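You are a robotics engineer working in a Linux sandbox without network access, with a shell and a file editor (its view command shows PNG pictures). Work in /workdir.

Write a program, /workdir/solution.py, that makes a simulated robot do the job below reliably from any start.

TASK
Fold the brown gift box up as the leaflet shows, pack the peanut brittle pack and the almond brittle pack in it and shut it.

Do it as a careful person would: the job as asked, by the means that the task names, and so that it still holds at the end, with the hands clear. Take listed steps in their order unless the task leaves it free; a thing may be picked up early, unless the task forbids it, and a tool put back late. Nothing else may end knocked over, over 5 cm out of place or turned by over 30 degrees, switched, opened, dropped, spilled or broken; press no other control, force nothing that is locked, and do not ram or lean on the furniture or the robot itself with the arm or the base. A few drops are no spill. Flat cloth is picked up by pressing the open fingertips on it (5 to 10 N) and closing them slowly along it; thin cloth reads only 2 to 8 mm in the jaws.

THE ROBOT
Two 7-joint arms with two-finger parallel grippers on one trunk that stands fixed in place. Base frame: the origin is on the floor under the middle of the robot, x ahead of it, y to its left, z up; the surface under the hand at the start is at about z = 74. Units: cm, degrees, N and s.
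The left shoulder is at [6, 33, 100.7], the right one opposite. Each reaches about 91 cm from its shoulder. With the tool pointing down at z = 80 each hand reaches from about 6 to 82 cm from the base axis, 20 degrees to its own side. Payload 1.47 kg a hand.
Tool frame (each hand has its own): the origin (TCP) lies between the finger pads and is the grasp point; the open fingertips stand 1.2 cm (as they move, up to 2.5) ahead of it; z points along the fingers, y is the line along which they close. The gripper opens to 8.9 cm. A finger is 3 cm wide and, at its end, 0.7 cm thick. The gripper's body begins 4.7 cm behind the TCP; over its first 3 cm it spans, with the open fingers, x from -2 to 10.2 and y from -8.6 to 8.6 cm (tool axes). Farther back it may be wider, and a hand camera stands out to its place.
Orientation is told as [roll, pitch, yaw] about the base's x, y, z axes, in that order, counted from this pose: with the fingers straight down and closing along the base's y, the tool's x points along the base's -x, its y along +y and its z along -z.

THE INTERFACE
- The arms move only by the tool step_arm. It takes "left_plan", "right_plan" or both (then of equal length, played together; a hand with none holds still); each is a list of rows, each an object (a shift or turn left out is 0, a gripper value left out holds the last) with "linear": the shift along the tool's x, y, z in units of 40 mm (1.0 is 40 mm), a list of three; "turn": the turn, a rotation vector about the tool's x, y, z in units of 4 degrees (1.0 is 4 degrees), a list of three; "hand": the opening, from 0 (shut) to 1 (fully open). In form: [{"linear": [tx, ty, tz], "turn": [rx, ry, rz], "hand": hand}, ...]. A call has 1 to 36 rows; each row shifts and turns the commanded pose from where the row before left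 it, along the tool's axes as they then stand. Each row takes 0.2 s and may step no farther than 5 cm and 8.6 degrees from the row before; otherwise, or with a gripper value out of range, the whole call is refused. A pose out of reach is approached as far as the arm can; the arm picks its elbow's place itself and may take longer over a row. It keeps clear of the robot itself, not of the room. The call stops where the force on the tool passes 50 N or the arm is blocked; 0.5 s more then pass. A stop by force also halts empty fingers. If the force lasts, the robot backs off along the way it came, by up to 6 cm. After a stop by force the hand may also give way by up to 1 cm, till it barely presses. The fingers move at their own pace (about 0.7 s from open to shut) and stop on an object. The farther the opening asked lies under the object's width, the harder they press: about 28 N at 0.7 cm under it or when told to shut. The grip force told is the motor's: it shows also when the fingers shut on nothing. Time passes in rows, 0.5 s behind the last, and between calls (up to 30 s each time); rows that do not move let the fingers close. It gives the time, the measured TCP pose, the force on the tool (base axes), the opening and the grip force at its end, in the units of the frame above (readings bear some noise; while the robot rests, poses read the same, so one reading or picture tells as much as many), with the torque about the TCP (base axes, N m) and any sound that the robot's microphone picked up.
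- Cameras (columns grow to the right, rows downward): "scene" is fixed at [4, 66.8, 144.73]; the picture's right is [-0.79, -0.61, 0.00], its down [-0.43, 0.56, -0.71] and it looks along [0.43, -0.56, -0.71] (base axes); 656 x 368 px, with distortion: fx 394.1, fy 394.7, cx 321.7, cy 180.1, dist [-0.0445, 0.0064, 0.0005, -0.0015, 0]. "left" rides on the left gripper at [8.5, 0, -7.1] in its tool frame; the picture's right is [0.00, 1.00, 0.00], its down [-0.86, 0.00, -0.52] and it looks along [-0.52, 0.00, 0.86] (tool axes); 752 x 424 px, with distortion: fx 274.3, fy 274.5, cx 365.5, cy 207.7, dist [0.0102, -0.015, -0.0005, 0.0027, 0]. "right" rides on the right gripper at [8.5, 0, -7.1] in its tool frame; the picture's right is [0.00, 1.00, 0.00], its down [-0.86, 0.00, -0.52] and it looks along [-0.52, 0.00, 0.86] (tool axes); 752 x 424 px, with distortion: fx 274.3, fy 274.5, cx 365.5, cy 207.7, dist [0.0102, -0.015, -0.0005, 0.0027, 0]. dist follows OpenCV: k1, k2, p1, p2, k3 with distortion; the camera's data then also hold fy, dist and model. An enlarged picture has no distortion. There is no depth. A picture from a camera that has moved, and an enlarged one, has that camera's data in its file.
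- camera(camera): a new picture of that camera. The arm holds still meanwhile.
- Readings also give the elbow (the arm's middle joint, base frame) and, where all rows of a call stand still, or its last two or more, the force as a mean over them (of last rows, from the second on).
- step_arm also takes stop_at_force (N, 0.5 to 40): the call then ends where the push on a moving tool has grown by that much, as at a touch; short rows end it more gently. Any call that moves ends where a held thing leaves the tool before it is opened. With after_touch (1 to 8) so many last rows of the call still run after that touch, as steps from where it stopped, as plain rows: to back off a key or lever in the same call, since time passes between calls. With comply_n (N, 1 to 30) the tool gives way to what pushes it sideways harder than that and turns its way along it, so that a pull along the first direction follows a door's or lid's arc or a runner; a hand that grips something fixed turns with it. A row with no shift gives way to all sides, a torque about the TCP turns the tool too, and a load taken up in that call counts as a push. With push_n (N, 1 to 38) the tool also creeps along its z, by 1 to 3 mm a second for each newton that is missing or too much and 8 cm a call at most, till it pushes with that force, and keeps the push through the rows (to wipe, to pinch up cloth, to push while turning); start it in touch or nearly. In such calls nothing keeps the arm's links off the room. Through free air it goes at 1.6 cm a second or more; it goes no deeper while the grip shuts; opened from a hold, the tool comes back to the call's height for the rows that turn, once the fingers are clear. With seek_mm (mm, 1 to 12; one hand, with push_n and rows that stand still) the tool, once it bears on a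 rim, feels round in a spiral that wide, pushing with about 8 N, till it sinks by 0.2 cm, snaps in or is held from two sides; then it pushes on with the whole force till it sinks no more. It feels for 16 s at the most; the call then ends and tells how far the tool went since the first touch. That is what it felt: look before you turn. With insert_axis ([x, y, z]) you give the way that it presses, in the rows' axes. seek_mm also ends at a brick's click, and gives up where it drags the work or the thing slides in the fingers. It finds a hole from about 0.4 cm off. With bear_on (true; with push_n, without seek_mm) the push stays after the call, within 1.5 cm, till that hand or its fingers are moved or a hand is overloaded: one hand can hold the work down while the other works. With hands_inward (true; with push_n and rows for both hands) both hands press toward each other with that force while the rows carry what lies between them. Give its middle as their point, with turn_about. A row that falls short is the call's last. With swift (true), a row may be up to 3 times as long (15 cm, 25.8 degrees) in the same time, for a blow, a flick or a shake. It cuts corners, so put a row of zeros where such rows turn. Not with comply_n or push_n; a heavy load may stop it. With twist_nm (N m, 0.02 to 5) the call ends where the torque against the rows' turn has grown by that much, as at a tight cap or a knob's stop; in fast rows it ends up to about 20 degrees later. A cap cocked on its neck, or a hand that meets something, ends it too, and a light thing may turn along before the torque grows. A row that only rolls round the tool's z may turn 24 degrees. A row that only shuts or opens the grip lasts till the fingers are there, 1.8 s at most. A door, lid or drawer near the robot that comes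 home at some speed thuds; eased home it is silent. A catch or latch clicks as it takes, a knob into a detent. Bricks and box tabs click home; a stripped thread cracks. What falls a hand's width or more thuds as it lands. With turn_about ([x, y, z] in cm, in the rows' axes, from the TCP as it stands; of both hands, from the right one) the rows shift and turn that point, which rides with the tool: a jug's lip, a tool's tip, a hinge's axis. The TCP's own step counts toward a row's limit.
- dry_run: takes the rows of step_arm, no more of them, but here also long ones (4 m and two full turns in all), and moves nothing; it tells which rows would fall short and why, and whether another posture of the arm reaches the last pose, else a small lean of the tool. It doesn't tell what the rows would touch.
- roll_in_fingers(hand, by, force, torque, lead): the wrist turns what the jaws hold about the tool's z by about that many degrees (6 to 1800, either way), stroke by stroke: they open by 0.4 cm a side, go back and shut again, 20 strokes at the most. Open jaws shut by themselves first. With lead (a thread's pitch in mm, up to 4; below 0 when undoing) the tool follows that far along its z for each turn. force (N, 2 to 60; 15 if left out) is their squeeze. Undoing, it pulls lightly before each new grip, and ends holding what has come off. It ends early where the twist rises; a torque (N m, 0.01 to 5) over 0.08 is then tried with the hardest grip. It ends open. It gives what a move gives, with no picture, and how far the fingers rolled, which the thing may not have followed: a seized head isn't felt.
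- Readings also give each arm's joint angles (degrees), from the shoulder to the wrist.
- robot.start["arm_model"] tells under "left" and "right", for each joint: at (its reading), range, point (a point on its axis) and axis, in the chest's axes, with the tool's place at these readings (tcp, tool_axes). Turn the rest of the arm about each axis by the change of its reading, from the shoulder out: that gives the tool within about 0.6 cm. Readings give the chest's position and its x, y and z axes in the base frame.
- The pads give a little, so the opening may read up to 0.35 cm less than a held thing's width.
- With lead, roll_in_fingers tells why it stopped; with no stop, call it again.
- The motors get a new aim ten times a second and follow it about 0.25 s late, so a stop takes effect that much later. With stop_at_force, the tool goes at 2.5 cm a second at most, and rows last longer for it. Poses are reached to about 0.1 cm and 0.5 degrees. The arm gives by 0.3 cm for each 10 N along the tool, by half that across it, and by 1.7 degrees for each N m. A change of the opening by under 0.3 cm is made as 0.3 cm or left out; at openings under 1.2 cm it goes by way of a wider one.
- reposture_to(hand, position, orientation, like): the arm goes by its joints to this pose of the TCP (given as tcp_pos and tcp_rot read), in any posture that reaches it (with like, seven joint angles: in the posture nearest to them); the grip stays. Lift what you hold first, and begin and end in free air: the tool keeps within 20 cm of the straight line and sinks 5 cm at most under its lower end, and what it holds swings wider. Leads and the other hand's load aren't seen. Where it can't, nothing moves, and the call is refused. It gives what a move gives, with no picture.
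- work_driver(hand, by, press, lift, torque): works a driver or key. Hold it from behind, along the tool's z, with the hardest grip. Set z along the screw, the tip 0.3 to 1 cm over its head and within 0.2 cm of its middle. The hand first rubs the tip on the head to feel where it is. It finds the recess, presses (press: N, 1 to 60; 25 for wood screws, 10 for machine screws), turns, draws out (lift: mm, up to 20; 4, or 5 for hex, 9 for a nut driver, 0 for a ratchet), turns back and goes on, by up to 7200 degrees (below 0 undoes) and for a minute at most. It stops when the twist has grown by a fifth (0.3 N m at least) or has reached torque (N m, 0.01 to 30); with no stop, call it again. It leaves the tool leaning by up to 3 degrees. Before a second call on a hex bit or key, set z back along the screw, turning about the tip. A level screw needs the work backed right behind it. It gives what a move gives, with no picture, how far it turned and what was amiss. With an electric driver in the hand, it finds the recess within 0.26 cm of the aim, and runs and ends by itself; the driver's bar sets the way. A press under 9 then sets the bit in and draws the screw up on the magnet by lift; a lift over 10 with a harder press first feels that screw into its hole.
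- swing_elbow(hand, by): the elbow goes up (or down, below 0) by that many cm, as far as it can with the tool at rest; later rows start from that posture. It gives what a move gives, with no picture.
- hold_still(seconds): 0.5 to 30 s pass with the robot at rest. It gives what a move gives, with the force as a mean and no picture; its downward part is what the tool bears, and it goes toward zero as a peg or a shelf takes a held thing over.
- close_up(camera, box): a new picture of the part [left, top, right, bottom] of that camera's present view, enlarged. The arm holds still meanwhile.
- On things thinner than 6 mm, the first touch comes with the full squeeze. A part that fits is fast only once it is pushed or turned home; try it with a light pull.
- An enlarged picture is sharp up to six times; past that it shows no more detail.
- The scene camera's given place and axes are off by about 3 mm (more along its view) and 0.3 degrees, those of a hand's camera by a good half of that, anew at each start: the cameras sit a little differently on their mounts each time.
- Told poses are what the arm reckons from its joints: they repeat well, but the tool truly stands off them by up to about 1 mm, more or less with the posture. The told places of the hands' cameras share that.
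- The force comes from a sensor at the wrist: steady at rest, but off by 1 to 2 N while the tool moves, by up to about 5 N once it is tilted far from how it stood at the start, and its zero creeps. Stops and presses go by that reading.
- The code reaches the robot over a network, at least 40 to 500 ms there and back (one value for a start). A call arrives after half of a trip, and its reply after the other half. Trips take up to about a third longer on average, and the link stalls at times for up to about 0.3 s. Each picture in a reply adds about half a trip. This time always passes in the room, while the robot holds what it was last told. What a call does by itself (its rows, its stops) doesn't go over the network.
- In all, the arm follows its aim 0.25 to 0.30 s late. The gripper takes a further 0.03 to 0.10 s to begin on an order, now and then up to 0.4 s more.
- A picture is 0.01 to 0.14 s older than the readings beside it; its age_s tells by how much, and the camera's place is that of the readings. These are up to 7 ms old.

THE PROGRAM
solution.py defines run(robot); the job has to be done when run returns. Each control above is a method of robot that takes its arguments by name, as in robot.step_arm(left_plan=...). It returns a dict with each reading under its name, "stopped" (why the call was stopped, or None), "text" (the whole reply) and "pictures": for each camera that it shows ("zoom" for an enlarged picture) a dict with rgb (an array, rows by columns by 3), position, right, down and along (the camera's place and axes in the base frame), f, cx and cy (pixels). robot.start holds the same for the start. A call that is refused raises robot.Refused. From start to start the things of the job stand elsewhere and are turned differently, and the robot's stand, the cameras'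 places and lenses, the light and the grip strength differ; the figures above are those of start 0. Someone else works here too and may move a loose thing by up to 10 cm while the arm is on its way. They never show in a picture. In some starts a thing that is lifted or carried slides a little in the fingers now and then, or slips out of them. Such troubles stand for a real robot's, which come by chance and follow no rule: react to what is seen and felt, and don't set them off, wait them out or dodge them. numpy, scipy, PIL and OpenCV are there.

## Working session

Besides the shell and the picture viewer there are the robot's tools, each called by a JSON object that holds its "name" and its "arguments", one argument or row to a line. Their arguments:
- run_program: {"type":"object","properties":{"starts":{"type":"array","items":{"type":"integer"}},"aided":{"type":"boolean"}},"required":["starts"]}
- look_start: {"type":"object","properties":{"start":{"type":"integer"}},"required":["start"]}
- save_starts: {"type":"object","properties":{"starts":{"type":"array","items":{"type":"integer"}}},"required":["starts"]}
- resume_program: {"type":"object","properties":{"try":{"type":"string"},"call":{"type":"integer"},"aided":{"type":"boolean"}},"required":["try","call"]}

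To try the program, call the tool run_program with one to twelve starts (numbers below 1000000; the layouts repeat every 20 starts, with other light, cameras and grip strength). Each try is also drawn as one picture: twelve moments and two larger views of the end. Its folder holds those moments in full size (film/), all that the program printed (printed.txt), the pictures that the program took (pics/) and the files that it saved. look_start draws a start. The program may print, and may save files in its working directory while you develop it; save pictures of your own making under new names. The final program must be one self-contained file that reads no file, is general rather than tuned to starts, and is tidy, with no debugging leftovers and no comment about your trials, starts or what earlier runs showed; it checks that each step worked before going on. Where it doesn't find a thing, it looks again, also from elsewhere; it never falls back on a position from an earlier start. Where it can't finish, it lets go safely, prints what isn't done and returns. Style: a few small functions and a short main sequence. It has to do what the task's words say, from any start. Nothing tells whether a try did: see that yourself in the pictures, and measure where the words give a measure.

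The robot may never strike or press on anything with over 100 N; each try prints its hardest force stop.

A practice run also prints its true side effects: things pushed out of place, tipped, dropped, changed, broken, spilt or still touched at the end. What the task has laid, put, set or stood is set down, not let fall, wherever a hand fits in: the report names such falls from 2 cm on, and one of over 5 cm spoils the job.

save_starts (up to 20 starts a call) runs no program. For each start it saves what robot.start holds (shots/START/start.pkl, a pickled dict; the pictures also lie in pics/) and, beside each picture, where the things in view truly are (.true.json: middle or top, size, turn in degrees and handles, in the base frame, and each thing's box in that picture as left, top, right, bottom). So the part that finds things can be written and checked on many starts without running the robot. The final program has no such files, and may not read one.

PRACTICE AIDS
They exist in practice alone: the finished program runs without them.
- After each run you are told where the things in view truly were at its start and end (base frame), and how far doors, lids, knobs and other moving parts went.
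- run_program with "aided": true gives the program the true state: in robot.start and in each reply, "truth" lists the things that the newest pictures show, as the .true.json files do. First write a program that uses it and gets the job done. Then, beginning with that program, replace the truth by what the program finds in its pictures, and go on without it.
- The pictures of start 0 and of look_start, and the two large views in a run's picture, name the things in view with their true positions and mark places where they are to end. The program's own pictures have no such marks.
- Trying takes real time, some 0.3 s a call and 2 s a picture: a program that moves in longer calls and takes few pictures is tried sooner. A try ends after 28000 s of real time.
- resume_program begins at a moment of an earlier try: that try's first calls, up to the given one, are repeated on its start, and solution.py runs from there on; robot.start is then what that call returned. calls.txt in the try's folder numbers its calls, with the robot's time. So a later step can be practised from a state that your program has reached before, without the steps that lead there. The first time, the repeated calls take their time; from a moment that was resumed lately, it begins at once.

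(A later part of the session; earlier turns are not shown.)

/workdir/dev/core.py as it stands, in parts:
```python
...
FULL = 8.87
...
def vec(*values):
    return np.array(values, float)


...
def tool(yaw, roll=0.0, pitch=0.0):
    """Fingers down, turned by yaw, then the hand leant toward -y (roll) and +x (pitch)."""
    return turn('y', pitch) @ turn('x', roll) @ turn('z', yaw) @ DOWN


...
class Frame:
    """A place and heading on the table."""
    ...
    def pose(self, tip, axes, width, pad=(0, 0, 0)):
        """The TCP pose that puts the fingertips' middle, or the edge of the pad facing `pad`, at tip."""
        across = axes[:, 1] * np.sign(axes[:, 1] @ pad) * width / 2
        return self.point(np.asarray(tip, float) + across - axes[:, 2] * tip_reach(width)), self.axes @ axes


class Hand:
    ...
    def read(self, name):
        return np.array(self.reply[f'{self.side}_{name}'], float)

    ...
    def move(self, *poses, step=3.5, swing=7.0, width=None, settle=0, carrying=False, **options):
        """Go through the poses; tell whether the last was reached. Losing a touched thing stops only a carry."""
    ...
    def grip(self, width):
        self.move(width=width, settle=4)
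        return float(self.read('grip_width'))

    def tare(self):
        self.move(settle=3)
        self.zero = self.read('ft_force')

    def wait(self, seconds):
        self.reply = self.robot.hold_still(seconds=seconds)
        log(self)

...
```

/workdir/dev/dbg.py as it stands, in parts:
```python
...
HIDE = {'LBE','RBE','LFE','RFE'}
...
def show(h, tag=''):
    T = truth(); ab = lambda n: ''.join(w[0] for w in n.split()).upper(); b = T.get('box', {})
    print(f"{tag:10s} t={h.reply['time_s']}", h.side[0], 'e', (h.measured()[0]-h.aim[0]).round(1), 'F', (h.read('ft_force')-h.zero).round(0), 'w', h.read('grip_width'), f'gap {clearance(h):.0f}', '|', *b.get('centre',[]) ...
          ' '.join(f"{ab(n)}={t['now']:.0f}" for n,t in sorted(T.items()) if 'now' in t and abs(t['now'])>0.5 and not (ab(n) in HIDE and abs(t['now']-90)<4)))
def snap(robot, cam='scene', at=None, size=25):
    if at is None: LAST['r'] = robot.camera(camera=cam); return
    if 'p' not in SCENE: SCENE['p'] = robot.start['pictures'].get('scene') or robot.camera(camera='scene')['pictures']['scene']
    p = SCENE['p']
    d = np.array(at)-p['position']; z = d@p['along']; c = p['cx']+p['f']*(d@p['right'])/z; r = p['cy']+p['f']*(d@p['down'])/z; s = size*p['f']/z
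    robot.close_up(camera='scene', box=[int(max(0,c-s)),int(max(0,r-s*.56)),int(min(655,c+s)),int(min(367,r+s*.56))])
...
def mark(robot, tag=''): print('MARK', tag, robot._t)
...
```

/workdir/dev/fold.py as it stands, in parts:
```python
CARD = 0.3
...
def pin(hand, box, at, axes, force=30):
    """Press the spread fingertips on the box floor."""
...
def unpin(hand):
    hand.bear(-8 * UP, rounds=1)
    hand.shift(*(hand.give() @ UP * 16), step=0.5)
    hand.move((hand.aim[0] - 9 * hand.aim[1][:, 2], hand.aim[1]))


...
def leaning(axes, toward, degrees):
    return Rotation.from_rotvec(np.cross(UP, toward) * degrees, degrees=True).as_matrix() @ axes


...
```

```bash
cd /workdir; cat dev/dbg.py; echo ------; cat dev/fold.py; echo ------; cat dev/e2.py; echo -----; cat dev/b.py; echo ----; cat dev/p.sh; cat dev/m4.py; cat dev/util.py
```

```text
import pickle
np.set_printoptions(precision=2, suppress=True, linewidth=200)
LAST = {}
HIDE = {'LBE','RBE','LFE','RFE'}
NCALL = [0]
DATA = []
def log(h):
    r = h.reply; LAST['r'] = r; NCALL[0] += 1
    if r.get('truth'): LAST['t'] = r['truth']
    extra = [l for l in r['text'].split('\n') if any(k in l for k in ('reach','sound','click','heard','left the','slid'))]
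    if (r['stopped'] and 'stop_at' not in str(r['stopped'])) or extra: print('   !!', r['time_s'], h.side, str(r['stopped'])[:70], [e[:150] for e in extra if not e.startswith('stopped')])
def rec(h):
    DATA.append(dict(side=h.side, aim=h.aim, meas=h.measured(), F=h.read('ft_force')-h.zero, T=h.read('wrist_torque'), q=h.read('joint angles')))
def dump(robot):
    pickle.dump((DATA, robot.start.get('arm_model')), open('data.pkl','wb'))
def truth():
    t = LAST['r'].get('truth') or LAST.get('t') or []
    if isinstance(t, dict): t = t['things']
    return {x['name'].replace('brown gift box','').strip() or 'box': x for x in t}
def true_frame():
    T = truth(); c = np.array(T['box']['centre'][:2]); yaw = T['box']['yaw']
    if 'lid' in T and abs(T['lid']['now'])<40 and 'front wall' in T:
        d = np.array(T['lid']['pivot'][:2]) - T['front wall']['pivot'][:2]
        yaw = (yaw + ((np.degrees(np.arctan2(d[1], d[0]))-90-yaw+180)%360-180)*0.6)
    return Frame(c[0], c[1], yaw)
def show(h, tag=''):
    T = truth(); ab = lambda n: ''.join(w[0] for w in n.split()).upper(); b = T.get('box', {})
    print(f"{tag:10s} t={h.reply['time_s']}", h.side[0], 'e', (h.measured()[0]-h.aim[0]).round(1), 'F', (h.read('ft_force')-h.zero).round(0), 'w', h.read('grip_width'), f'gap {clearance(h):.0f}', '|', *b.get('centre',[]), b.get('yaw'), b.get('tilt') or '',
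          ' '.join(f"{ab(n)}={t['now']:.0f}" for n,t in sorted(T.items()) if 'now' in t and abs(t['now'])>0.5 and not (ab(n) in HIDE and abs(t['now']-90)<4)))
def snap(robot, cam='scene', at=None, size=25):
    if at is None: LAST['r'] = robot.camera(camera=cam); return
    if 'p' not in SCENE: SCENE['p'] = robot.start['pictures'].get('scene') or robot.camera(camera='scene')['pictures']['scene']
    p = SCENE['p']
    d = np.array(at)-p['position']; z = d@p['along']; c = p['cx']+p['f']*(d@p['right'])/z; r = p['cy']+p['f']*(d@p['down'])/z; s = size*p['f']/z
    robot.close_up(camera='scene', box=[int(max(0,c-s)),int(max(0,r-s*.56)),int(min(655,c+s)),int(min(367,r+s*.56))])
SCENE = {}
def arm_model(robot): return robot.start.get('arm_model') or {'left': {'at': [39.52, -15.84, -14.57, 119.68, -4.05, 75.72, -153.41], 'range': [[-175.0, 175.0], [-116.0, 118.0], [-175.0, 175.0], [-3.0, 181.0], [-175.0, 175.0], [-95.0, 178.0], [-175.0, 175.0]], 'point': [[6.0, 33.0, 0.0], [6.0, 33.0, 0.0], [-0.17, 38.09, 28.19], [4.44, 36.0, 29.57], [36.1, 20.84, 28.61], [36.1, 20.84, 28.61], [42.9, 17.45, 18.91]], 'axis': [[0.0, 0.0, -1.0], [0.6364, 0.7714, 0.0], [0.2106, -0.1737, -0.962], [0.4292, 0.9006, -0.0687], [-0.8674, 0.4322, 0.2467], [0.4459, 0.8951, -0.0002], [0.0002, 0.0001, 1.0]], 'slides': [False, False, False, False, False, False, False], 'tcp': [42.9, 17.45, 3.93], 'tool_axes': [[-1.0, -0.0019, 0.0002], [-0.0019, 1.0, -0.0001], [-0.0002, -0.0001, -1.0]]}, 'right': {'at': [80.71, -29.89, -48.45, 123.31, -22.39, 78.45, -138.96], 'range': [[-175.0, 175.0], [-116.0, 118.0], [-175.0, 175.0], [-3.0, 181.0], [-175.0, 175.0], [-95.0, 178.0], [-175.0, 175.0]], 'point': [[6.0, -33.0, 0.0], [6.0, -33.0, 0.0], [3.64, -47.41, 25.4], [8.01, -45.06, 27.14], [36.34, -24.31, 27.31], [36.34, -24.31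, 27.31], [42.07, -19.32, 17.61]], 'axis': [[0.0, 0.0, 1.0], [-0.9869, 0.1615, 0.0], [-0.0805, -0.4917, 0.867], [-0.5497, 0.7475, 0.3729], [0.7391, 0.6433, -0.2], [-0.6566, 0.7543, -0.0003], [0.0004, 0.0, -1.0]], 'slides': [False, False, False, False, False, False, False], 'tcp': [42.08, -19.32, 2.63], 'tool_axes': [[-1.0, -0.0001, -0.0004], [-0.0001, 1.0, 0.0], [0.0004, 0.0, -1.0]]}}

def capsules(reply, side, model):
    spin, off, A, P = np.eye(3), np.zeros(3), [], []
    for axis, point, by in zip(model['axis'], model['point'], np.array(reply[side+'_joint angles'])-model['at']):
        A.append(spin@axis); P.append(spin@point+off); st = Rotation.from_rotvec(A[-1]*by, degrees=True).as_matrix()
        spin, off = st@spin, st@(off-P[-1])+P[-1]
    tcp = spin@model['tcp']+off; ax = Rotation.from_euler('xyz', reply[side+'_tcp_rot'], degrees=True).as_matrix()@DOWN
    x,y,z = ax.T; w = 2.2+reply[side+'_grip_width']/2
    return [(P[1],P[3],5.5),(P[3],P[5],4.5),(P[5]-6*A[5],P[5]+6*A[5],4.2),(P[5],P[6]-9*z,4.3),(P[6]-10*z,tcp-9*z,4.2),(tcp-7*z-w*y,tcp-7*z+w*y,2),(tcp+8.5*x-8*z,tcp+3*x-12*z,2),
            (tcp+1*z+(w-2)*y,tcp-5*z+(w-1)*y,1.3),(tcp+1*z-(w-2)*y,tcp-5*z-(w-1)*y,1.3)]
def clearance(h):
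    M = arm_model(h.robot); t = np.linspace(0,1,12)[:,None]
    a, b = [capsules(h.reply, s, M[s]) for s in ('left','right')]
    return min(np.linalg.norm((p+(q-p)*t)[:,None]-(u+(v-u)*t)[None],axis=2).min()-r-s for p,q,r in a for u,v,s in b)
def hands(robot):
    L, R = Hand(robot,'left'), Hand(robot,'right'); LAST['r']=robot.start; L.other, R.other = R, L
    return L, R
STATES = {}
class Spy:
    def __init__(self, robot): self._r = robot; self._t = robot.start['time_s']; self._h = []
    def note(self): STATES[round(self._t,1)] = [(h.aim[0].tolist(), h.aim[1].tolist(), h.zero.tolist()) for h in self._h]
    def __getattr__(self, name):
        f = getattr(self._r, name)
        if name in ('start','Refused'): return f
        def call(*a, **k):
            self.note(); r = f(*a, **k); self._t = r.get('time_s', self._t); return r
        return call
def mark(robot, tag=''): print('MARK', tag, robot._t)
def run(robot):
    robot = Spy(robot); L, R = robot._h = hands(robot)
    for h, s in zip((L, R), STATE or []): h.aim = (np.array(s[0]), np.array(s[1])); h.zero = np.array(s[2])
    try: test(robot, L, R)
    finally: robot.note(); pickle.dump(STATES, open('aims.pkl','wb'))
------

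CARD = 0.3
JAW = 4.4


def pin(hand, box, at, axes, force=30):
    """Press the spread fingertips on the box floor."""
    low = CARD + abs(axes[2, 0]) * 1.5
    hand.move(box.pose((*at, 8), axes, 6), width=6)
    hand.move(box.pose((*at, low + 0.6), axes, 6))
    hand.tare()
    hand.move(box.pose((*at, low), axes, 6), step=0.4, settle=1)
    if not (hand.touch(-UP, 0.8) and hand.bear(-force * UP)):
        raise Trouble('the box could not be held down')


def unpin(hand):
    hand.bear(-8 * UP, rounds=1)
    hand.shift(*(hand.give() @ UP * 16), step=0.5)
    hand.move((hand.aim[0] - 9 * hand.aim[1][:, 2], hand.aim[1]))


def arc(hinge, start, toward, radii, angles):
    """Points round a crease."""
    return [hinge + r * (start * np.cos(a) + toward * np.sin(a)) for r, a in np.broadcast(radii, np.radians(angles))]


def leaning(axes, toward, degrees):
    return Rotation.from_rotvec(np.cross(UP, toward) * degrees, degrees=True).as_matrix() @ axes


def prise(hand, holder, box, hinge, out, length, axes, force, angle=34):
    """Bend a flat flap up a little, by the friction of a finger pad on its edge; tell whether it came along."""
    edge, way = hinge + out * length, box.axes @ -out
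    at = lambda gap, height: box.pose(edge + gap * out + height * UP, axes, FULL, -out)
    holder.bear(-36 * UP - way * force / 2); show(holder,'brace')
    hand.move(at(0.6, 7), width=FULL)
    hand.move(at(0.6, 0.6))
    hand.tare()
    hand.move(at(0.6, 0.05), step=0.4, settle=1)
    hand.touch(-UP, 0.8, force=1.5, step=0.1); show(hand,'table')
    level = hand.measured()[0][2]
    hand.shift(*(way * 0.65), step=0.3, settle=1)
    hand.touch(way, 1.2, force=5, step=0.2); show(hand,'edge')
    hand.bear(way * force - 2.5 * UP); show(hand,'bear')
    print('   edge off', box.local(hand.measured()[0]) - box.local(at(0, 0)[0]), 'level', hand.measured()[0][2] - level)
    angles, give = np.linspace(4, angle, 9), hand.give()
    start = hand.aim[0] - give @ (way * force - 1.5 * UP)
    pushes = np.add(arc(0, -out, -UP, force, angles), arc(0, UP, -out, 16 / length, angles))
    hand.move(*[(start + box.axes @ (p - edge) + give @ box.axes @ push, hand.aim[1])
                for p, push in zip(arc(hinge, out, UP, length, angles), pushes)], step=1.5); show(hand,'flick')
    held = hand.push() @ way > force / 2
    hand.move(at(0.9, 0.55 * length), step=1.5); show(hand,'off')
    return held


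def raise_flap(hand, holder, box, hinge, out, length, yaw, angle, hold, force, near=(0, 0, 0)):
    """Fold a flat flap up to this angle and let it spring back; it is prised `near` closer to the holding hand."""
    axes = leaning(tool(yaw), out, 3.3)
    at = lambda radii, angles: [box.pose(p, axes, JAW, -out) for p in arc(hinge + 0.25 * UP, out, UP, length + np.array(radii), angles)]
    if not any(prise(hand, holder, box, hinge + near, out, length, axes, force * more) for more in (1, 1.1, 1.25)):
        raise Trouble('a flap could not be lifted')
    hand.move(*at([1.5], 25), width=JAW, settle=2)
    hand.move(*at([0.8, 0], 0))
    hand.move(*at([-0.45, -0.6, -0.75, -0.95, -1.15, -1.35], [4, 10, 18, 29, 45, 60]), step=length / 6); show(hand,'under')
    hand.move(*at(-1.35, np.linspace(75, angle, 5)))
    hand.wait(hold); show(hand,'held')
    hand.move(*at([-1.2, -1.2, -1, 0], np.linspace(angle, 45, 5)[1:]))
    hand.shift(0, 0, 6); show(hand,'back')


def wrap(hand, frame, hinge, start, toward, axes, radius, gap, hold, lead, width=5.8):
    """Push a flap round its crease with one finger, then squeeze it against its panel, which the other one backs."""
    corner = start * 1.5 * abs(start @ axes[:, 0])
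    tips = [hinge + lead] + [p + corner - n * CARD / 2 - toward * 0.7 * (n @ toward > 0.2) for p, n in zip(
        arc(hinge, start, toward, radius, range(0, 121, 15)), arc(0, toward, -start, 1, range(0, 121, 15)))]
    path = [frame.pose(tip, axes, width, -toward) for tip in tips]
    away = lambda pose: (pose[0] - 6 * pose[1][:, 2], pose[1])
    hand.move(away(path[0]), width=width)
    hand.move(path[0])
    hand.move(*path[1:], step=0.9); show(hand,'round')
    hand.move(frame.pose(hinge - start * 3 - toward * CARD / 2, axes, gap, toward), width=gap, step=0.8, settle=1); show(hand,'squeeze')
    hand.wait(hold); show(hand,'held')
    hand.move(path[-1], width=width, settle=1)
    hand.move(away(hand.aim), settle=1); show(hand,'rest')


def fold_ear(hand, box, su, sv, axes, gap, hold):
    wrap(hand, box, vec(su * 8.75, sv * 7.33, 2.0), sv * V, -su * U, axes, 3.9, gap, hold, vec(su * 4, sv * 5.4, 0))


def nudge(hand, box, su, v, yaw):
    """Push a side upright once more."""
    at = lambda u, z: box.pose((su * u, v, z), tool(yaw), JAW, -su * U)
    hand.move(at(10.3, 8), width=JAW)
    hand.move(at(10.3, 3), at(8.55, 3), settle=2)
    hand.move(at(10.3, 3), at(10.3, 8), step=1); show(hand,'nudged')


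def raise_front(hand, holder, box):
    """Lift the front wall, with its top and the inner wall still in line, against the ears."""
    at = lambda x, z, lean: box.pose((0, -7.65 - x, z), leaning(tool(180), -V, lean), JAW, V)
    prise(hand, holder, box, vec(0, -12.5, 0), -V, 4.45, leaning(tool(180), -V, 3.3), 14, 48)
    hand.move(at(10.5, 2.5, 10), width=JAW, settle=1)
    hand.move(at(10, 0.35, 10))
    rise = [(6.3 * np.cos(np.radians(a)), 6.3 * np.sin(np.radians(a)), 40 - a / 4) for a in (30, 40, 55, 70, 85, 95)]
    hand.move(*[at(*p) for p in [(9.1, 0.4, 10), (8.2, 1.2, 20), (7.1, 1.8, 30), (5.9, 2.2, 35)] + rise], step=0.7); show(hand,'raised')
    hand.wait(1)
    hand.move(at(3, 6, 15), at(6, 5, 15), at(6, 11, 10)); show(hand,'front')


def roll_front(hand, box):
    """With shut jaws: tip the inner wall over, press the wall's top level, and swing the tabs into their slots."""
    at = lambda x, z: box.pose((0, -6.15 - x, z), tool(90), 0)
    hand.move(at(10.5, 12), width=0)
    hand.move(at(10.5, 6.5))
    hand.tare()
    hand.move(at(6, 7.5), at(2.5, 8.3), at(0.8, 7.6), at(0.2, 6.4), at(0.4, 5.5), at(0.6, 5), step=0.6); show(hand,'tipped')
    for force in (18, 30):
        hand.bear(box.axes @ V * 1.5 - force * UP, rounds=2); show(hand,'level')
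    for p in [(0.2, 3.8), (-1.6, 4.0), (-3.4, 3.9), (-3.5, 2.6), (-3.0, 1.5), (-2.3, 1.0), (-1.7, 1.3), (-1.2, 1.7), (-0.7, 2.0), (-0.3, 2.1), (-0.3, 1.5)]:
        hand.move(at(*p), step=0.6); show(hand,'%.1f,%.1f'%p)
    hand.move(at(-2.5, 1.8), at(-2.5, 9)); show(hand,'off')


def lock_front(hand, box):
    """Hold the front wall up with one finger, turn the inner wall down with the other, and squeeze the tabs home."""
    def go(x, z, lean, width, **options):
        hand.move(box.pose((0, -7.65 - x, z), leaning(tool(180), -V, lean), width, V), width=width, **options); show(hand,'%.1f,%.1f,%.0f,%.1f'%(x,z,lean,width))
    go(5, 10, 20, 7)
    go(4.5, 3, 35, 7)
    hand.tare()
    go(2.3, 3.3, 35, 7, step=1)
    go(0.2, 3.7, 35, 7, step=0.7)
    go(0.2, 3.7, 35, 4.4, settle=2)
    for z, lean, width in [(3.7, 15, 4.1), (3.4, 0, 4.1), (2.3, 0, 3.6), (1.3, 0, 3.1), (0.6, 0, 2.6), (0.6, 0, 2.0), (0.6, 0, 1.4), (0.6, 0, 0.5)]:
        go(0.2, z, lean, width, step=0.4, swing=4, settle=1)
    print(hand.reply['text'][:600])
    hand.grip(3.5); show(hand,'open')
    hand.shift(0, 0, 9); show(hand,'up')


def slide_tray(hand, box, goal):
    """Take the front wall between the fingers and draw the box over the table."""
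    at = lambda frame, z, width: frame.pose((0, -7.27, z), tool(180), width)
    hand.move(at(box, 8, 1), width=4)
    hand.move(at(box, 2, 1))
    hand.grip(0.8); show(hand,'pinch')
    hand.move(at(goal, 2, 1), step=0.8, swing=2, settle=1); show(hand,'slid')
    hand.grip(3)
    hand.move(at(goal, 9, 1))
    return goal
------
def test(robot, L, R):
    HIDE.update({'LS','RS','FW','WT','IW'})
    box = Frame(45.8,12.1,0)
    L.move(box.pose((9,26,10), tool(270), FULL))
    raise_flap(L, R, box, vec(8.2,22.2,0), U, 3.65, 270, 180, 4, 14, -1.9*V)
    L.move(box.pose((9,27,10), tool(270), FULL), box.pose((-9,27,10), tool(270), FULL))
    raise_flap(L, R, box, vec(-8.2,22.2,0), -U, 3.65, 270, 180, 4, 14, -1.9*V)
    mark(robot)
    L.move(box.pose((-4,30,11), tool(270), FULL), box.pose((0,30,11), tool(180), FULL))
    raise_flap(L, R, box, vec(0,26.4,0), V, 3.7, 180, 180, 6, 16)
    snap(robot,'left')
    mark(robot)
-----
"""b.py exp [run time]: build solution.py; with run and time, embed the hands' aims of that moment."""
import sys, pickle, glob, os
state = None
if len(sys.argv) > 2:
    d = glob.glob(f'/workdir/runs/{sys.argv[2]}*')[0]; t = float(sys.argv[3])
    calls = [l.split() for l in open(d+'/calls.txt') if l[0].isdigit()]
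    c = [c for c in calls if abs(float(c[1])-t) < 0.06]
    print('resume', os.path.relpath(d,'/workdir'), 'call', c[-1][0])
    for e in sorted(glob.glob('/workdir/runs/*/aims.pkl')):
        if os.path.dirname(e) == d:
            S = pickle.load(open(e,'rb')); k = min(S, key=lambda k: abs(k-t)); state = S[k] if abs(k-t) < 0.11 else None
    print('state', state is not None)
src = ''.join(open(f'/workdir/dev/{n}.py').read() for n in ('core','dbg','fold',*(['see'] if os.path.exists('/workdir/dev/see.py') else []),sys.argv[1]))
open('/workdir/solution.py','w').write(src + f'\nSTATE = {state!r}\n')
----
#!/bin/bash
d=$(ls -d /workdir/runs/* | tail -${3:-1} | head -1)
sed -E 's/  +/ /g; s/\[ /[/g; s/\. /, /g' $d/printed.txt | cut -c1-${W:-170} | sed -n "${1:-1},${2:-60}p"
tail -1 $d/calls.txt
import cv2,numpy as np,glob,sys,os
d=sorted(glob.glob('/workdir/runs/*'))[-1] if len(sys.argv)<2 or sys.argv[1]=='-' else glob.glob(f'/workdir/runs/{sys.argv[1]}*')[0]
f=sorted(glob.glob(d+'/pics/*.png'))
f=[x for x in f if not os.path.basename(x).startswith('000')]
if len(sys.argv)>2: f=[f[int(i)] for i in sys.argv[2].split(',')]
f=f[-6:]
im=[]
for x in f:
    i=cv2.resize(cv2.imread(x),(752,424)); i=np.clip(i.astype(float)*min(1.8,215/np.percentile(i,90)),0,255).astype('uint8')
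    cv2.putText(i,os.path.basename(x),(5,20),0,0.6,(0,255,255),2); im.append(i)
if len(im)%2: im.append(im[0]*0)
cv2.imwrite('/workdir/dev/a.jpg',np.vstack([np.hstack(im[k:k+2]) for k in range(0,len(im),2)]))
import json, cv2, numpy as np
def load(path):
    p=json.load(open(path+'.json'))
    p={k:(np.array(v) if isinstance(v,list) else v) for k,v in p.items()}
    p['rgb']=cv2.imread(path+'.png')[:,:,::-1]
    return p
def project(pic,P):
    d=np.asarray(P,float)-pic['position']
    z=d@pic['along']; x=d@pic['right']/z; y=d@pic['down']/z
    if 'dist' in pic and pic['dist'] is not None:
        k1,k2,p1,p2,k3=pic['dist']; r2=x*x+y*y; k=1+r2*(k1+r2*(k2+r2*k3))
        x,y=x*k+2*p1*x*y+p2*(r2+2*x*x), y*k+p1*(r2+2*y*y)+2*p2*x*y
    return np.stack([pic['cx']+pic['f']*x, pic['cy']+pic.get('fy',pic['f'])*y],-1)
```

```bash
cd /workdir; ls start0/pics; ls runs/049_start4 runs/049_start4/film | head -50; cat shots/4/pics/*scene*.true.json | head -c 6000
```

```text
000_left.json
000_left.png
000_right.json
000_right.png
000_scene.json
000_scene.png
runs/049_start4:
aims.pkl
calls.txt
film
film.png
pics
printed.txt
solution.py

runs/049_start4/film:
00_335s.png
01_353s.png
02_353s.png
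03_373s.png
04_373s.png
05_393s.png
06_393s.png
07_414s.png
08_414s.png
09_437s.png
10_437s.png
11_440s.png
{"time_s": 0.0, "things": [{"name": "brown gift box", "centre": [48.0, 19.1, 74.1], "size": [17.3, 15.3, 0.3], "yaw": 3.0, "tilt": 0, "foot_top_z": [74.0, 74.3], "box": [255, 174, 343, 232]}, {"name": "peanut brittle pack", "centre": [43.7, -24.6, 75.7], "size": [5.2, 10.8, 1.8], "yaw": 22.0, "tilt": 0, "foot_top_z": [74.8, 76.6], "box": [354, 98, 375, 121]}, {"name": "brown gift box inside", "top": [48.0, 19.2, 74.3], "size": [14.6, 11.6], "yaw": 3.0}, {"name": "almond brittle pack", "centre": [52.4, -21.2, 75.7], "size": [5.2, 10.8, 1.8], "yaw": 22.0, "tilt": 0, "foot_top_z": [74.8, 76.6], "box": [326, 98, 345, 121]}, {"name": "brittle board", "centre": [48.1, -22.9, 74.4], "size": [20.0, 16.0, 0.8], "yaw": 22.0, "tilt": 0, "foot_top_z": [74.0, 74.8], "box": [318, 98, 385, 128]}, {"name": "brown gift box left side", "centre": [37.1, 18.5, 74.1], "moves": "turns", "axis": [-0.05, 1.0, 0.0], "pivot": [39.4, 18.6, 74.1], "now": 0.0, "shut_open": [90.0, 0.0], "box": [327, 188, 360, 235]}, {"name": "brown gift box front wall", "centre": [48.5, 9.2, 74.1], "moves": "turns", "axis": [-1.0, -0.05, 0.0], "pivot": [48.4, 11.4, 74.1], "now": -0.0, "shut_open": [90.0, 0.0], "box": [279, 163, 348, 187]}, {"name": "brown gift box left front ear", "centre": [37.6, 8.4, 74.1], "handles": [[38.7, 6.2, 74.1]], "moves": "turns", "axis": [-1.0, -0.05, 0.0], "pivot": [37.4, 11.2, 74.1], "now": -0.0, "shut_open": [90.0, 0.0], "box": [344, 173, 362, 191]}, {"name": "brown gift box wall top", "centre": [48.6, 6.6, 74.1], "moves": "turns", "axis": [-1.0, -0.05, 0.0], "pivot": [48.6, 6.9, 74.1], "now": -0.0, "shut_open": [90.0, 0.0], "box": [286, 162, 347, 175]}, {"name": "brown gift box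 back wall", "centre": [47.5, 29.0, 74.1], "moves": "turns", "axis": [1.0, 0.05, 0.0], "pivot": [47.6, 26.7, 74.1], "now": -0.0, "shut_open": [90.0, 0.0], "box": [247, 215, 326, 247]}, {"name": "brown gift box left back ear", "centre": [36.6, 28.4, 74.1], "handles": [[37.4, 30.3, 74.1]], "moves": "turns", "axis": [1.0, 0.05, 0.0], "pivot": [36.7, 25.8, 74.1], "now": 0.0, "shut_open": [90.0, 0.0], "box": [321, 230, 345, 252]}, {"name": "brown gift box inner wall", "centre": [48.8, 4.0, 74.1], "handles": [[48.8, 2.6, 74.1]], "moves": "turns", "axis": [-1.0, -0.05, 0.0], "pivot": [48.6, 6.3, 74.1], "now": 0.0, "shut_open": [90.0, 0.0], "box": [287, 152, 349, 173]}, {"name": "brown gift box right side", "centre": [58.9, 19.6, 74.1], "moves": "turns", "axis": [0.05, -1.0, 0.0], "pivot": [56.6, 19.5, 74.1], "now": 0.0, "shut_open": [90.0, 0.0], "box": [238, 171, 279, 215]}, {"name": "brown gift box right front ear", "centre": [59.4, 9.5, 74.1], "handles": [[59.1, 7.2, 74.1]], "moves": "turns", "axis": [-1.0, -0.05, 0.0], "pivot": [59.3, 12.3, 74.1], "now": -0.0, "shut_open": [90.0, 0.0], "box": [264, 158, 285, 174]}, {"name": "brown gift box right back ear", "centre": [58.4, 29.5, 74.1], "handles": [[57.9, 31.4, 74.1]], "moves": "turns", "axis": [1.0, 0.05, 0.0], "pivot": [58.6, 26.9, 74.1], "now": 0.0, "shut_open": [90.0, 0.0], "box": [233, 210, 254, 230]}, {"name": "brown gift box lid", "centre": [47.0, 38.4, 74.1], "moves": "turns", "axis": [1.0, 0.05, 0.0], "pivot": [47.4, 31.2, 74.1], "now": 0.0, "shut_open": [90.0, 0.0], "box": [218, 229, 318, 303]}]}
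```

View /workdir/start0/pics/000_scene.png

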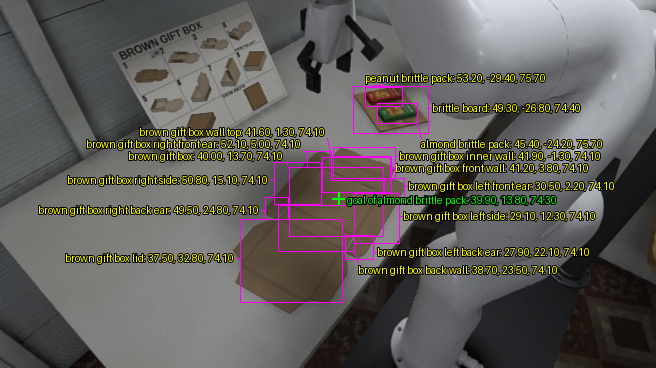

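View /workdir/dev/rect_raw.png

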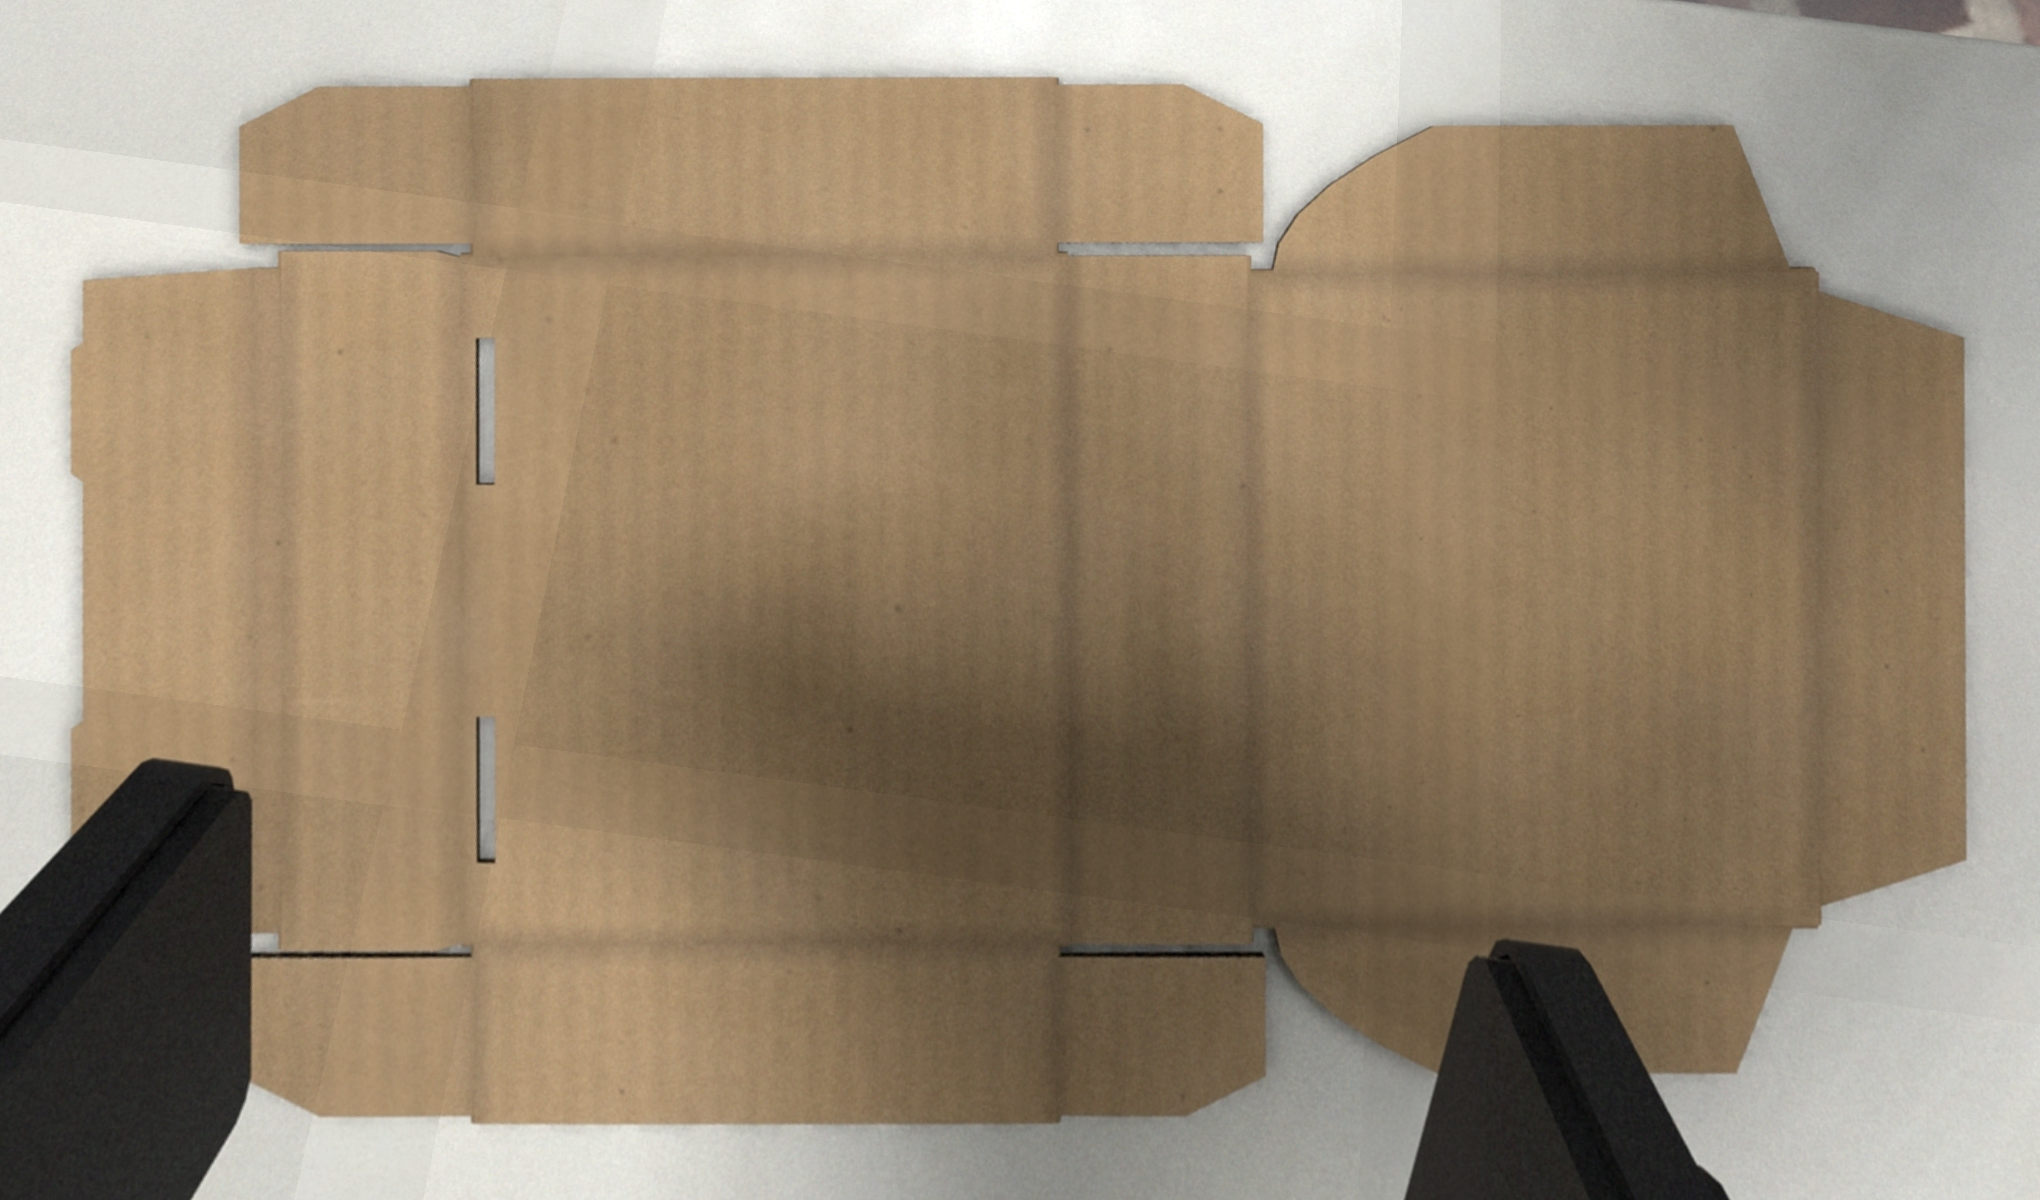

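View /workdir/runs/049_start4/film.png

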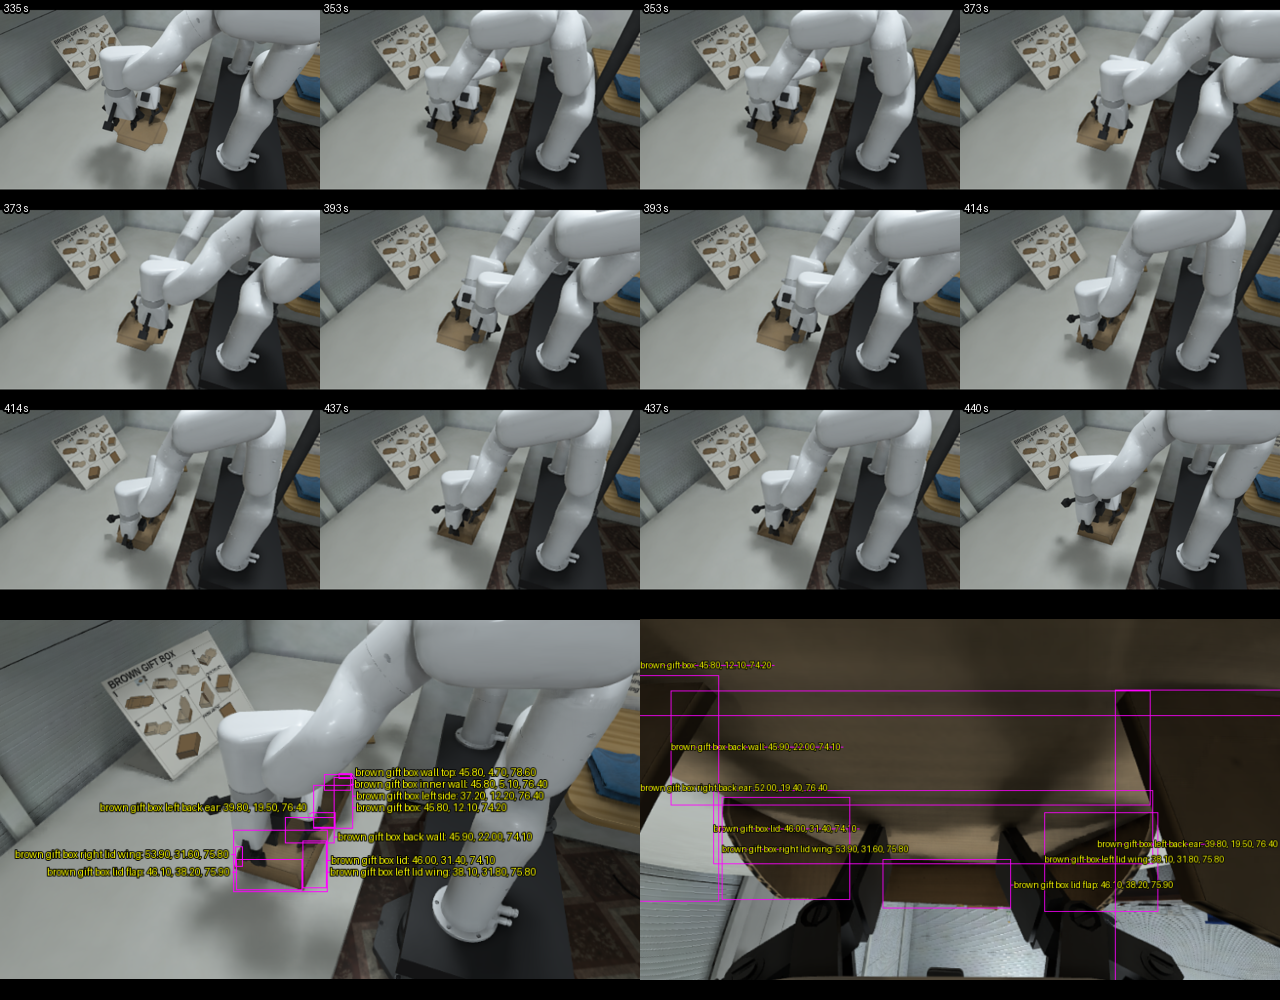

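```bash
cd /workdir; python3 - <<'E'
import re
s=open('dev/fold.py').read()
s=s.replace('''def pin(hand, box, at, axes, force=30):
    """Press the spread fingertips on the box floor."""
    low = CARD + abs(axes[2, 0]) * 1.5
    hand.move(box.pose((*at, 8), axes, 6), width=6)
''','''def pin(hand, box, at, axes, force=30, low=None):
    """Press the spread fingertips on the box floor."""
    low = low or CARD + abs(axes[2, 0]) * 1.5
    hand.move(box.pose((*at, low + 7), axes, 6), width=6)
''')
s+='''

def heel(box, v, z, lean):
    """The pose of shut jaws that lean back over the lid, with the fingertips' front edge at (v, z)."""
    axes = tool(270, -lean)
    return box.pose(vec(0, v, z) + 1.5 * axes[:, 0], axes, 0)
'''
open('dev/fold.py','w').write(s)
E
cat > dev/e2.py <<'E'
def test(robot, L, R):
    HIDE.update({'LS','RS','FW','WT','IW'})
    box = Frame(45.8,12.1,-1)
    L.move(box.pose((0,32,11), tool(180), FULL))
    L.move(heel(box, 30, 10, 10), width=0)
    unpin(R); show(R,'unpin')
    R.move(box.pose((0,8,14), tool(90,25), 6), box.pose((0,-8.3,13), tool(90,25), 6))
    pin(R, box, (0,-8.3), tool(90,25), 12, 4.5); show(R,'rim')
    mark(robot)
    L.move(heel(box, 28, 2, 10)); L.tare()
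    for a, r in [(6,18.3),(10,17.9),(16,17.8),(24,17.7),(32,17.5),(40,17.3),(48,17.0),(54,16.8)]:
        L.move(heel(box, 7.65+r*np.cos(np.radians(a)), r*np.sin(np.radians(a)), 10), step=0.8); show(L,'lift%d'%a)
    snap(robot)
    L.move(heel(box, 22, 15, 10), heel(box, 29, 12, 10), step=1.5); show(L,'off')
    L.wait(2); show(L,'rest')
    snap(robot)
    mark(robot)
E
python3 - <<'E'
import numpy as np
exec(open('/workdir/dev/core.py').read())
print(tool(270,-10).round(2))
E
python3 dev/b.py e2 049 440.0
```

```text
[[ 0.    1.    0.  ]
 [ 0.98 -0.   -0.17]
 [-0.17  0.   -0.98]]
resume runs/049_start4 call 271
state True
```

{"name": "resume_program", "arguments": {
  "try": "runs/049_start4",
  "call": 271,
  "aided": true
}}

```text
start 4: the program ran to its end; ended at 481 s after 30 calls; force stops 0; side effects: gift box front is still touched; gift box roll is still touched; picture: runs/050_start4/film.png
truly, at the start (base frame, cm): brown gift box middle [48.0, 19.1, 74.1], turned 3.0 degrees; peanut brittle pack middle [43.7, -24.6, 75.7], turned 22.0 degrees; brown gift box inside top [48.0, 19.2, 74.3], turned 3.0 degrees; almond brittle pack middle [52.4, -21.2, 75.7], turned 22.0 degrees; brittle board middle [48.1, -22.9, 74.4], turned 22.0 degrees; brown gift box left side middle [37.1, 18.5, 74.1], turned to 0.0 degrees (shut 90.0, open 0.0); brown gift box front wall middle [48.5, 9.2, 74.1], turned to -0.0 degrees (shut 90.0, open 0.0); brown gift box left front ear middle [37.6, 8.4, 74.1], turned to -0.0 degrees (shut 90.0, open 0.0); brown gift box wall top middle [48.6, 6.6, 74.1], turned to -0.0 degrees (shut 90.0, open 0.0); brown gift box back wall middle [47.5, 29.0, 74.1], turned to -0.0 degrees (shut 90.0, open 0.0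); brown gift box left back ear middle [36.6, 28.4, 74.1], turned to 0.0 degrees (shut 90.0, open 0.0); brown gift box inner wall middle [48.8, 4.0, 74.1], turned to 0.0 degrees (shut 90.0, open 0.0); brown gift box right side middle [58.9, 19.6, 74.1], turned to 0.0 degrees (shut 90.0, open 0.0); brown gift box right front ear middle [59.4, 9.5, 74.1], turned to -0.0 degrees (shut 90.0, open 0.0); brown gift box right back ear middle [58.4, 29.5, 74.1], turned to 0.0 degrees (shut 90.0, open 0.0); brown gift box lid middle [47.0, 38.4, 74.1], turned to 0.0 degrees (shut 90.0, open 0.0)
truly, at the end (base frame, cm): brown gift box middle [45.8, 12.3, 74.2], turned 0.0 degrees; brown gift box inside top [45.8, 12.5, 74.3], turned 0.0 degrees; brown gift box wall top middle [45.7, 5.0, 78.6], turned to 91.9 degrees (shut 90.0, open 0.0); brown gift box front wall middle [45.7, 4.6, 76.4], turned to 89.4 degrees (shut 90.0, open 0.0); brown gift box inner wall middle [45.8, 5.4, 76.4], turned to 87.1 degrees (shut 90.0, open 0.0); brown gift box lid flap middle [45.9, 38.4, 75.9], turned to 101.8 degrees (shut 90.0, open 0.0); brown gift box left side middle [37.1, 12.4, 76.4], turned to 89.5 degrees (shut 90.0, open 0.0); brown gift box right side middle [54.5, 12.3, 76.4], turned to 89.5 degrees (shut 90.0, open 0.0); brown gift box lid middle [45.9, 31.7, 74.1], turned to 0.0 degrees (shut 90.0, open 0.0); brown gift box right lid wing middle [53.8, 31.9, 75.8], turned to 99.8 degrees (shut 90.0, open 0.0); brown gift box left back ear middle [39.7, 19.7, 76.4], turned to 89.5 degrees (shut 90.0, open 0.0); brown gift box right back ear middle [52.0, 19.6, 76.4], turned to 89.5 degrees (shut 90.0, open 0.0); brown gift box left lid wing middle [38.0, 32.0, 75.8], turned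 to 100.4 degrees (shut 90.0, open 0.0); brown gift box back wall middle [45.8, 22.3, 74.2], turned to -0.0 degrees (shut 90.0, open 0.0); brittle board middle [48.1, -22.9, 74.4], turned 22.0 degrees
truly, parts that move: brown gift box left side turns from 90 (shut) to 0 (open) degrees: 0 at the start, 0 to 89.6 on the way, 89.5 at the end; brown gift box front wall turns from 90 (shut) to 0 (open) degrees: -0 at the start, -0 to 89.4 on the way, 89.4 at the end; brown gift box left front ear turns from 90 (shut) to 0 (open) degrees: -0 at the start, -0 to -0 on the way, -0 at the end; brown gift box wall top turns from 90 (shut) to 0 (open) degrees: -0 at the start, -0 to 92 on the way, 91.9 at the end; brown gift box back wall turns from 90 (shut) to 0 (open) degrees: -0 at the start, -0.1 to -0 on the way, -0 at the end; brown gift box left back ear turns from 90 (shut) to 0 (open) degrees: 0 at the start, 0 to 89.5 on the way, 89.5 at the end; brown gift box inner wall turns from 90 (shut) to 0 (open) degrees: 0 at the start, 0 to 87.1 on the way, 87.1 at the end; brown gift box right side turns from 90 (shut) to 0 (open) degrees: 0 at the start, 0 to 89.6 on the way, 89.5 at the end
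   !! 448.5 right stopped in row 4 (right hand): the held thing left the tool; the comma []
unpin      t=450.8 r e [ 0.  -0.1  0.1] F [ 0.  0. -0.] w 5.99 gap 17 | 45.8 12.3 74.2 0.0  LLW=100 LF=102 RLW=100
rim        t=463.0 r e [0.3 0.2 0.9] F [-0. -1. 12.] w 6.08 gap 34 | 45.8 12.3 74.2 0.0  LLW=100 LF=102 RLW=100
MARK  463.0
lift6      t=466.6 l e [-0.   0.1  0. ] F [ 0.  2. -0.] w 0.0 gap 29 | 45.8 12.3 74.2 0.0  LLW=100 L=1 LF=120 RLW=100
lift10     t=467.6 l e [-0.  -0.1  0. ] F [ 0.  1. -0.] w 0.0 gap 29 | 45.8 12.3 74.2 0.0  LLW=100 L=1 LF=120 RLW=100
lift16     t=468.7 l e [0. 0. 0.] F [ 0.  0. -0.] w 0.0 gap 28 | 45.8 12.3 74.2 0.0  LLW=100 LF=102 RLW=100
lift24     t=470.1 l e [-0.  -0.1  0.1] F [ 0.  0. -0.] w 0.0 gap 28 | 45.8 12.3 74.2 0.0  LLW=100 LF=102 RLW=100
lift32     t=471.5 l e [-0. -0. -0.] F [-0.  0. -0.] w 0.0 gap 27 | 45.8 12.3 74.2 0.0  LLW=100 LF=102 RLW=100
lift40     t=472.9 l e [-0.  -0.1  0. ] F [ 0.  0. -0.] w 0.0 gap 26 | 45.8 12.3 74.2 0.0  LLW=100 LF=102 RLW=100
lift48     t=474.3 l e [-0. -0. -0.] F [ 0.  0. -0.] w 0.0 gap 25 | 45.8 12.3 74.2 0.0  LLW=100 LF=102 RLW=100
lift54     t=475.5 l e [ 0.  -0.   0.1] F [ 0.  0. -0.] w 0.0 gap 24 | 45.8 12.3 74.2 0.0  LLW=100 LF=102 RLW=100
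off        t=478.1 l e [0.  0.1 0. ] F [ 0.  0. -0.] w 0.0 gap 34 | 45.8 12.3 74.2 0.0  LLW=100 LF=102 RLW=100
rest       t=480.7 l e [-0.  0.  0.] F [ 0.  0. -0.] w 0.0 gap 34 | 45.8 12.3 74.2 0.0  LLW=100 LF=102 RLW=100
MARK  480.7
```

```bash
cd /workdir; cat > dev/e2.py <<'E'
def test(robot, L, R):
    HIDE.update({'LS','RS','FW','WT','IW'})
    box = Frame(45.8,12.3,0)
    def at(a, lean, w):
        axes = leaning(tool(180), -V, lean)
        r = 18.75 - 0.4*(a/50)**2
        return box.pose(vec(0, 7.65+r*np.cos(np.radians(a)), 0.15+r*np.sin(np.radians(a))) - 1.5*axes[:,2], axes, w)
    p = at(0,12,0.3)
    L.move((p[0]-8*p[1][:,2], p[1]), width=3)
    L.move(p); L.tare()
    L.grip(0); show(L,'pinch')
    for a, lean in [(10,18),(20,25),(30,32),(40,39),(50,45)]:
        L.move(at(a,lean,0.3), step=0.8, swing=3); show(L,'lift%d'%a)
    L.move(at(25,28,0.3), step=1, swing=3); show(L,'back')
    L.grip(3); show(L,'open')
    L.move((L.aim[0]-6*L.aim[1][:,2], L.aim[1])); show(L,'off')
    L.move(heel(box, 31, 14, 30), width=0)
    snap(robot)
    mark(robot)
    L.move(heel(box, 28, 2.5, 30)); show(L,'behind')
    for v,z,lean in [(25,3,30),(22,5,35),(19,7,35),(16,8.5,35),(13,9,30),(10.5,9,25),(8.5,9,20),(7.5,9,20),(6.5,9,20),(5.5,8.8,20)]:
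        L.move(heel(box, v,z,lean), step=0.8); show(L,'%.1f,%.1f'%(v,z))
    snap(robot)
    mark(robot)
E
python3 dev/b.py e2 050 463.0
```

```text
resume runs/050_start4 call 287
state True
```

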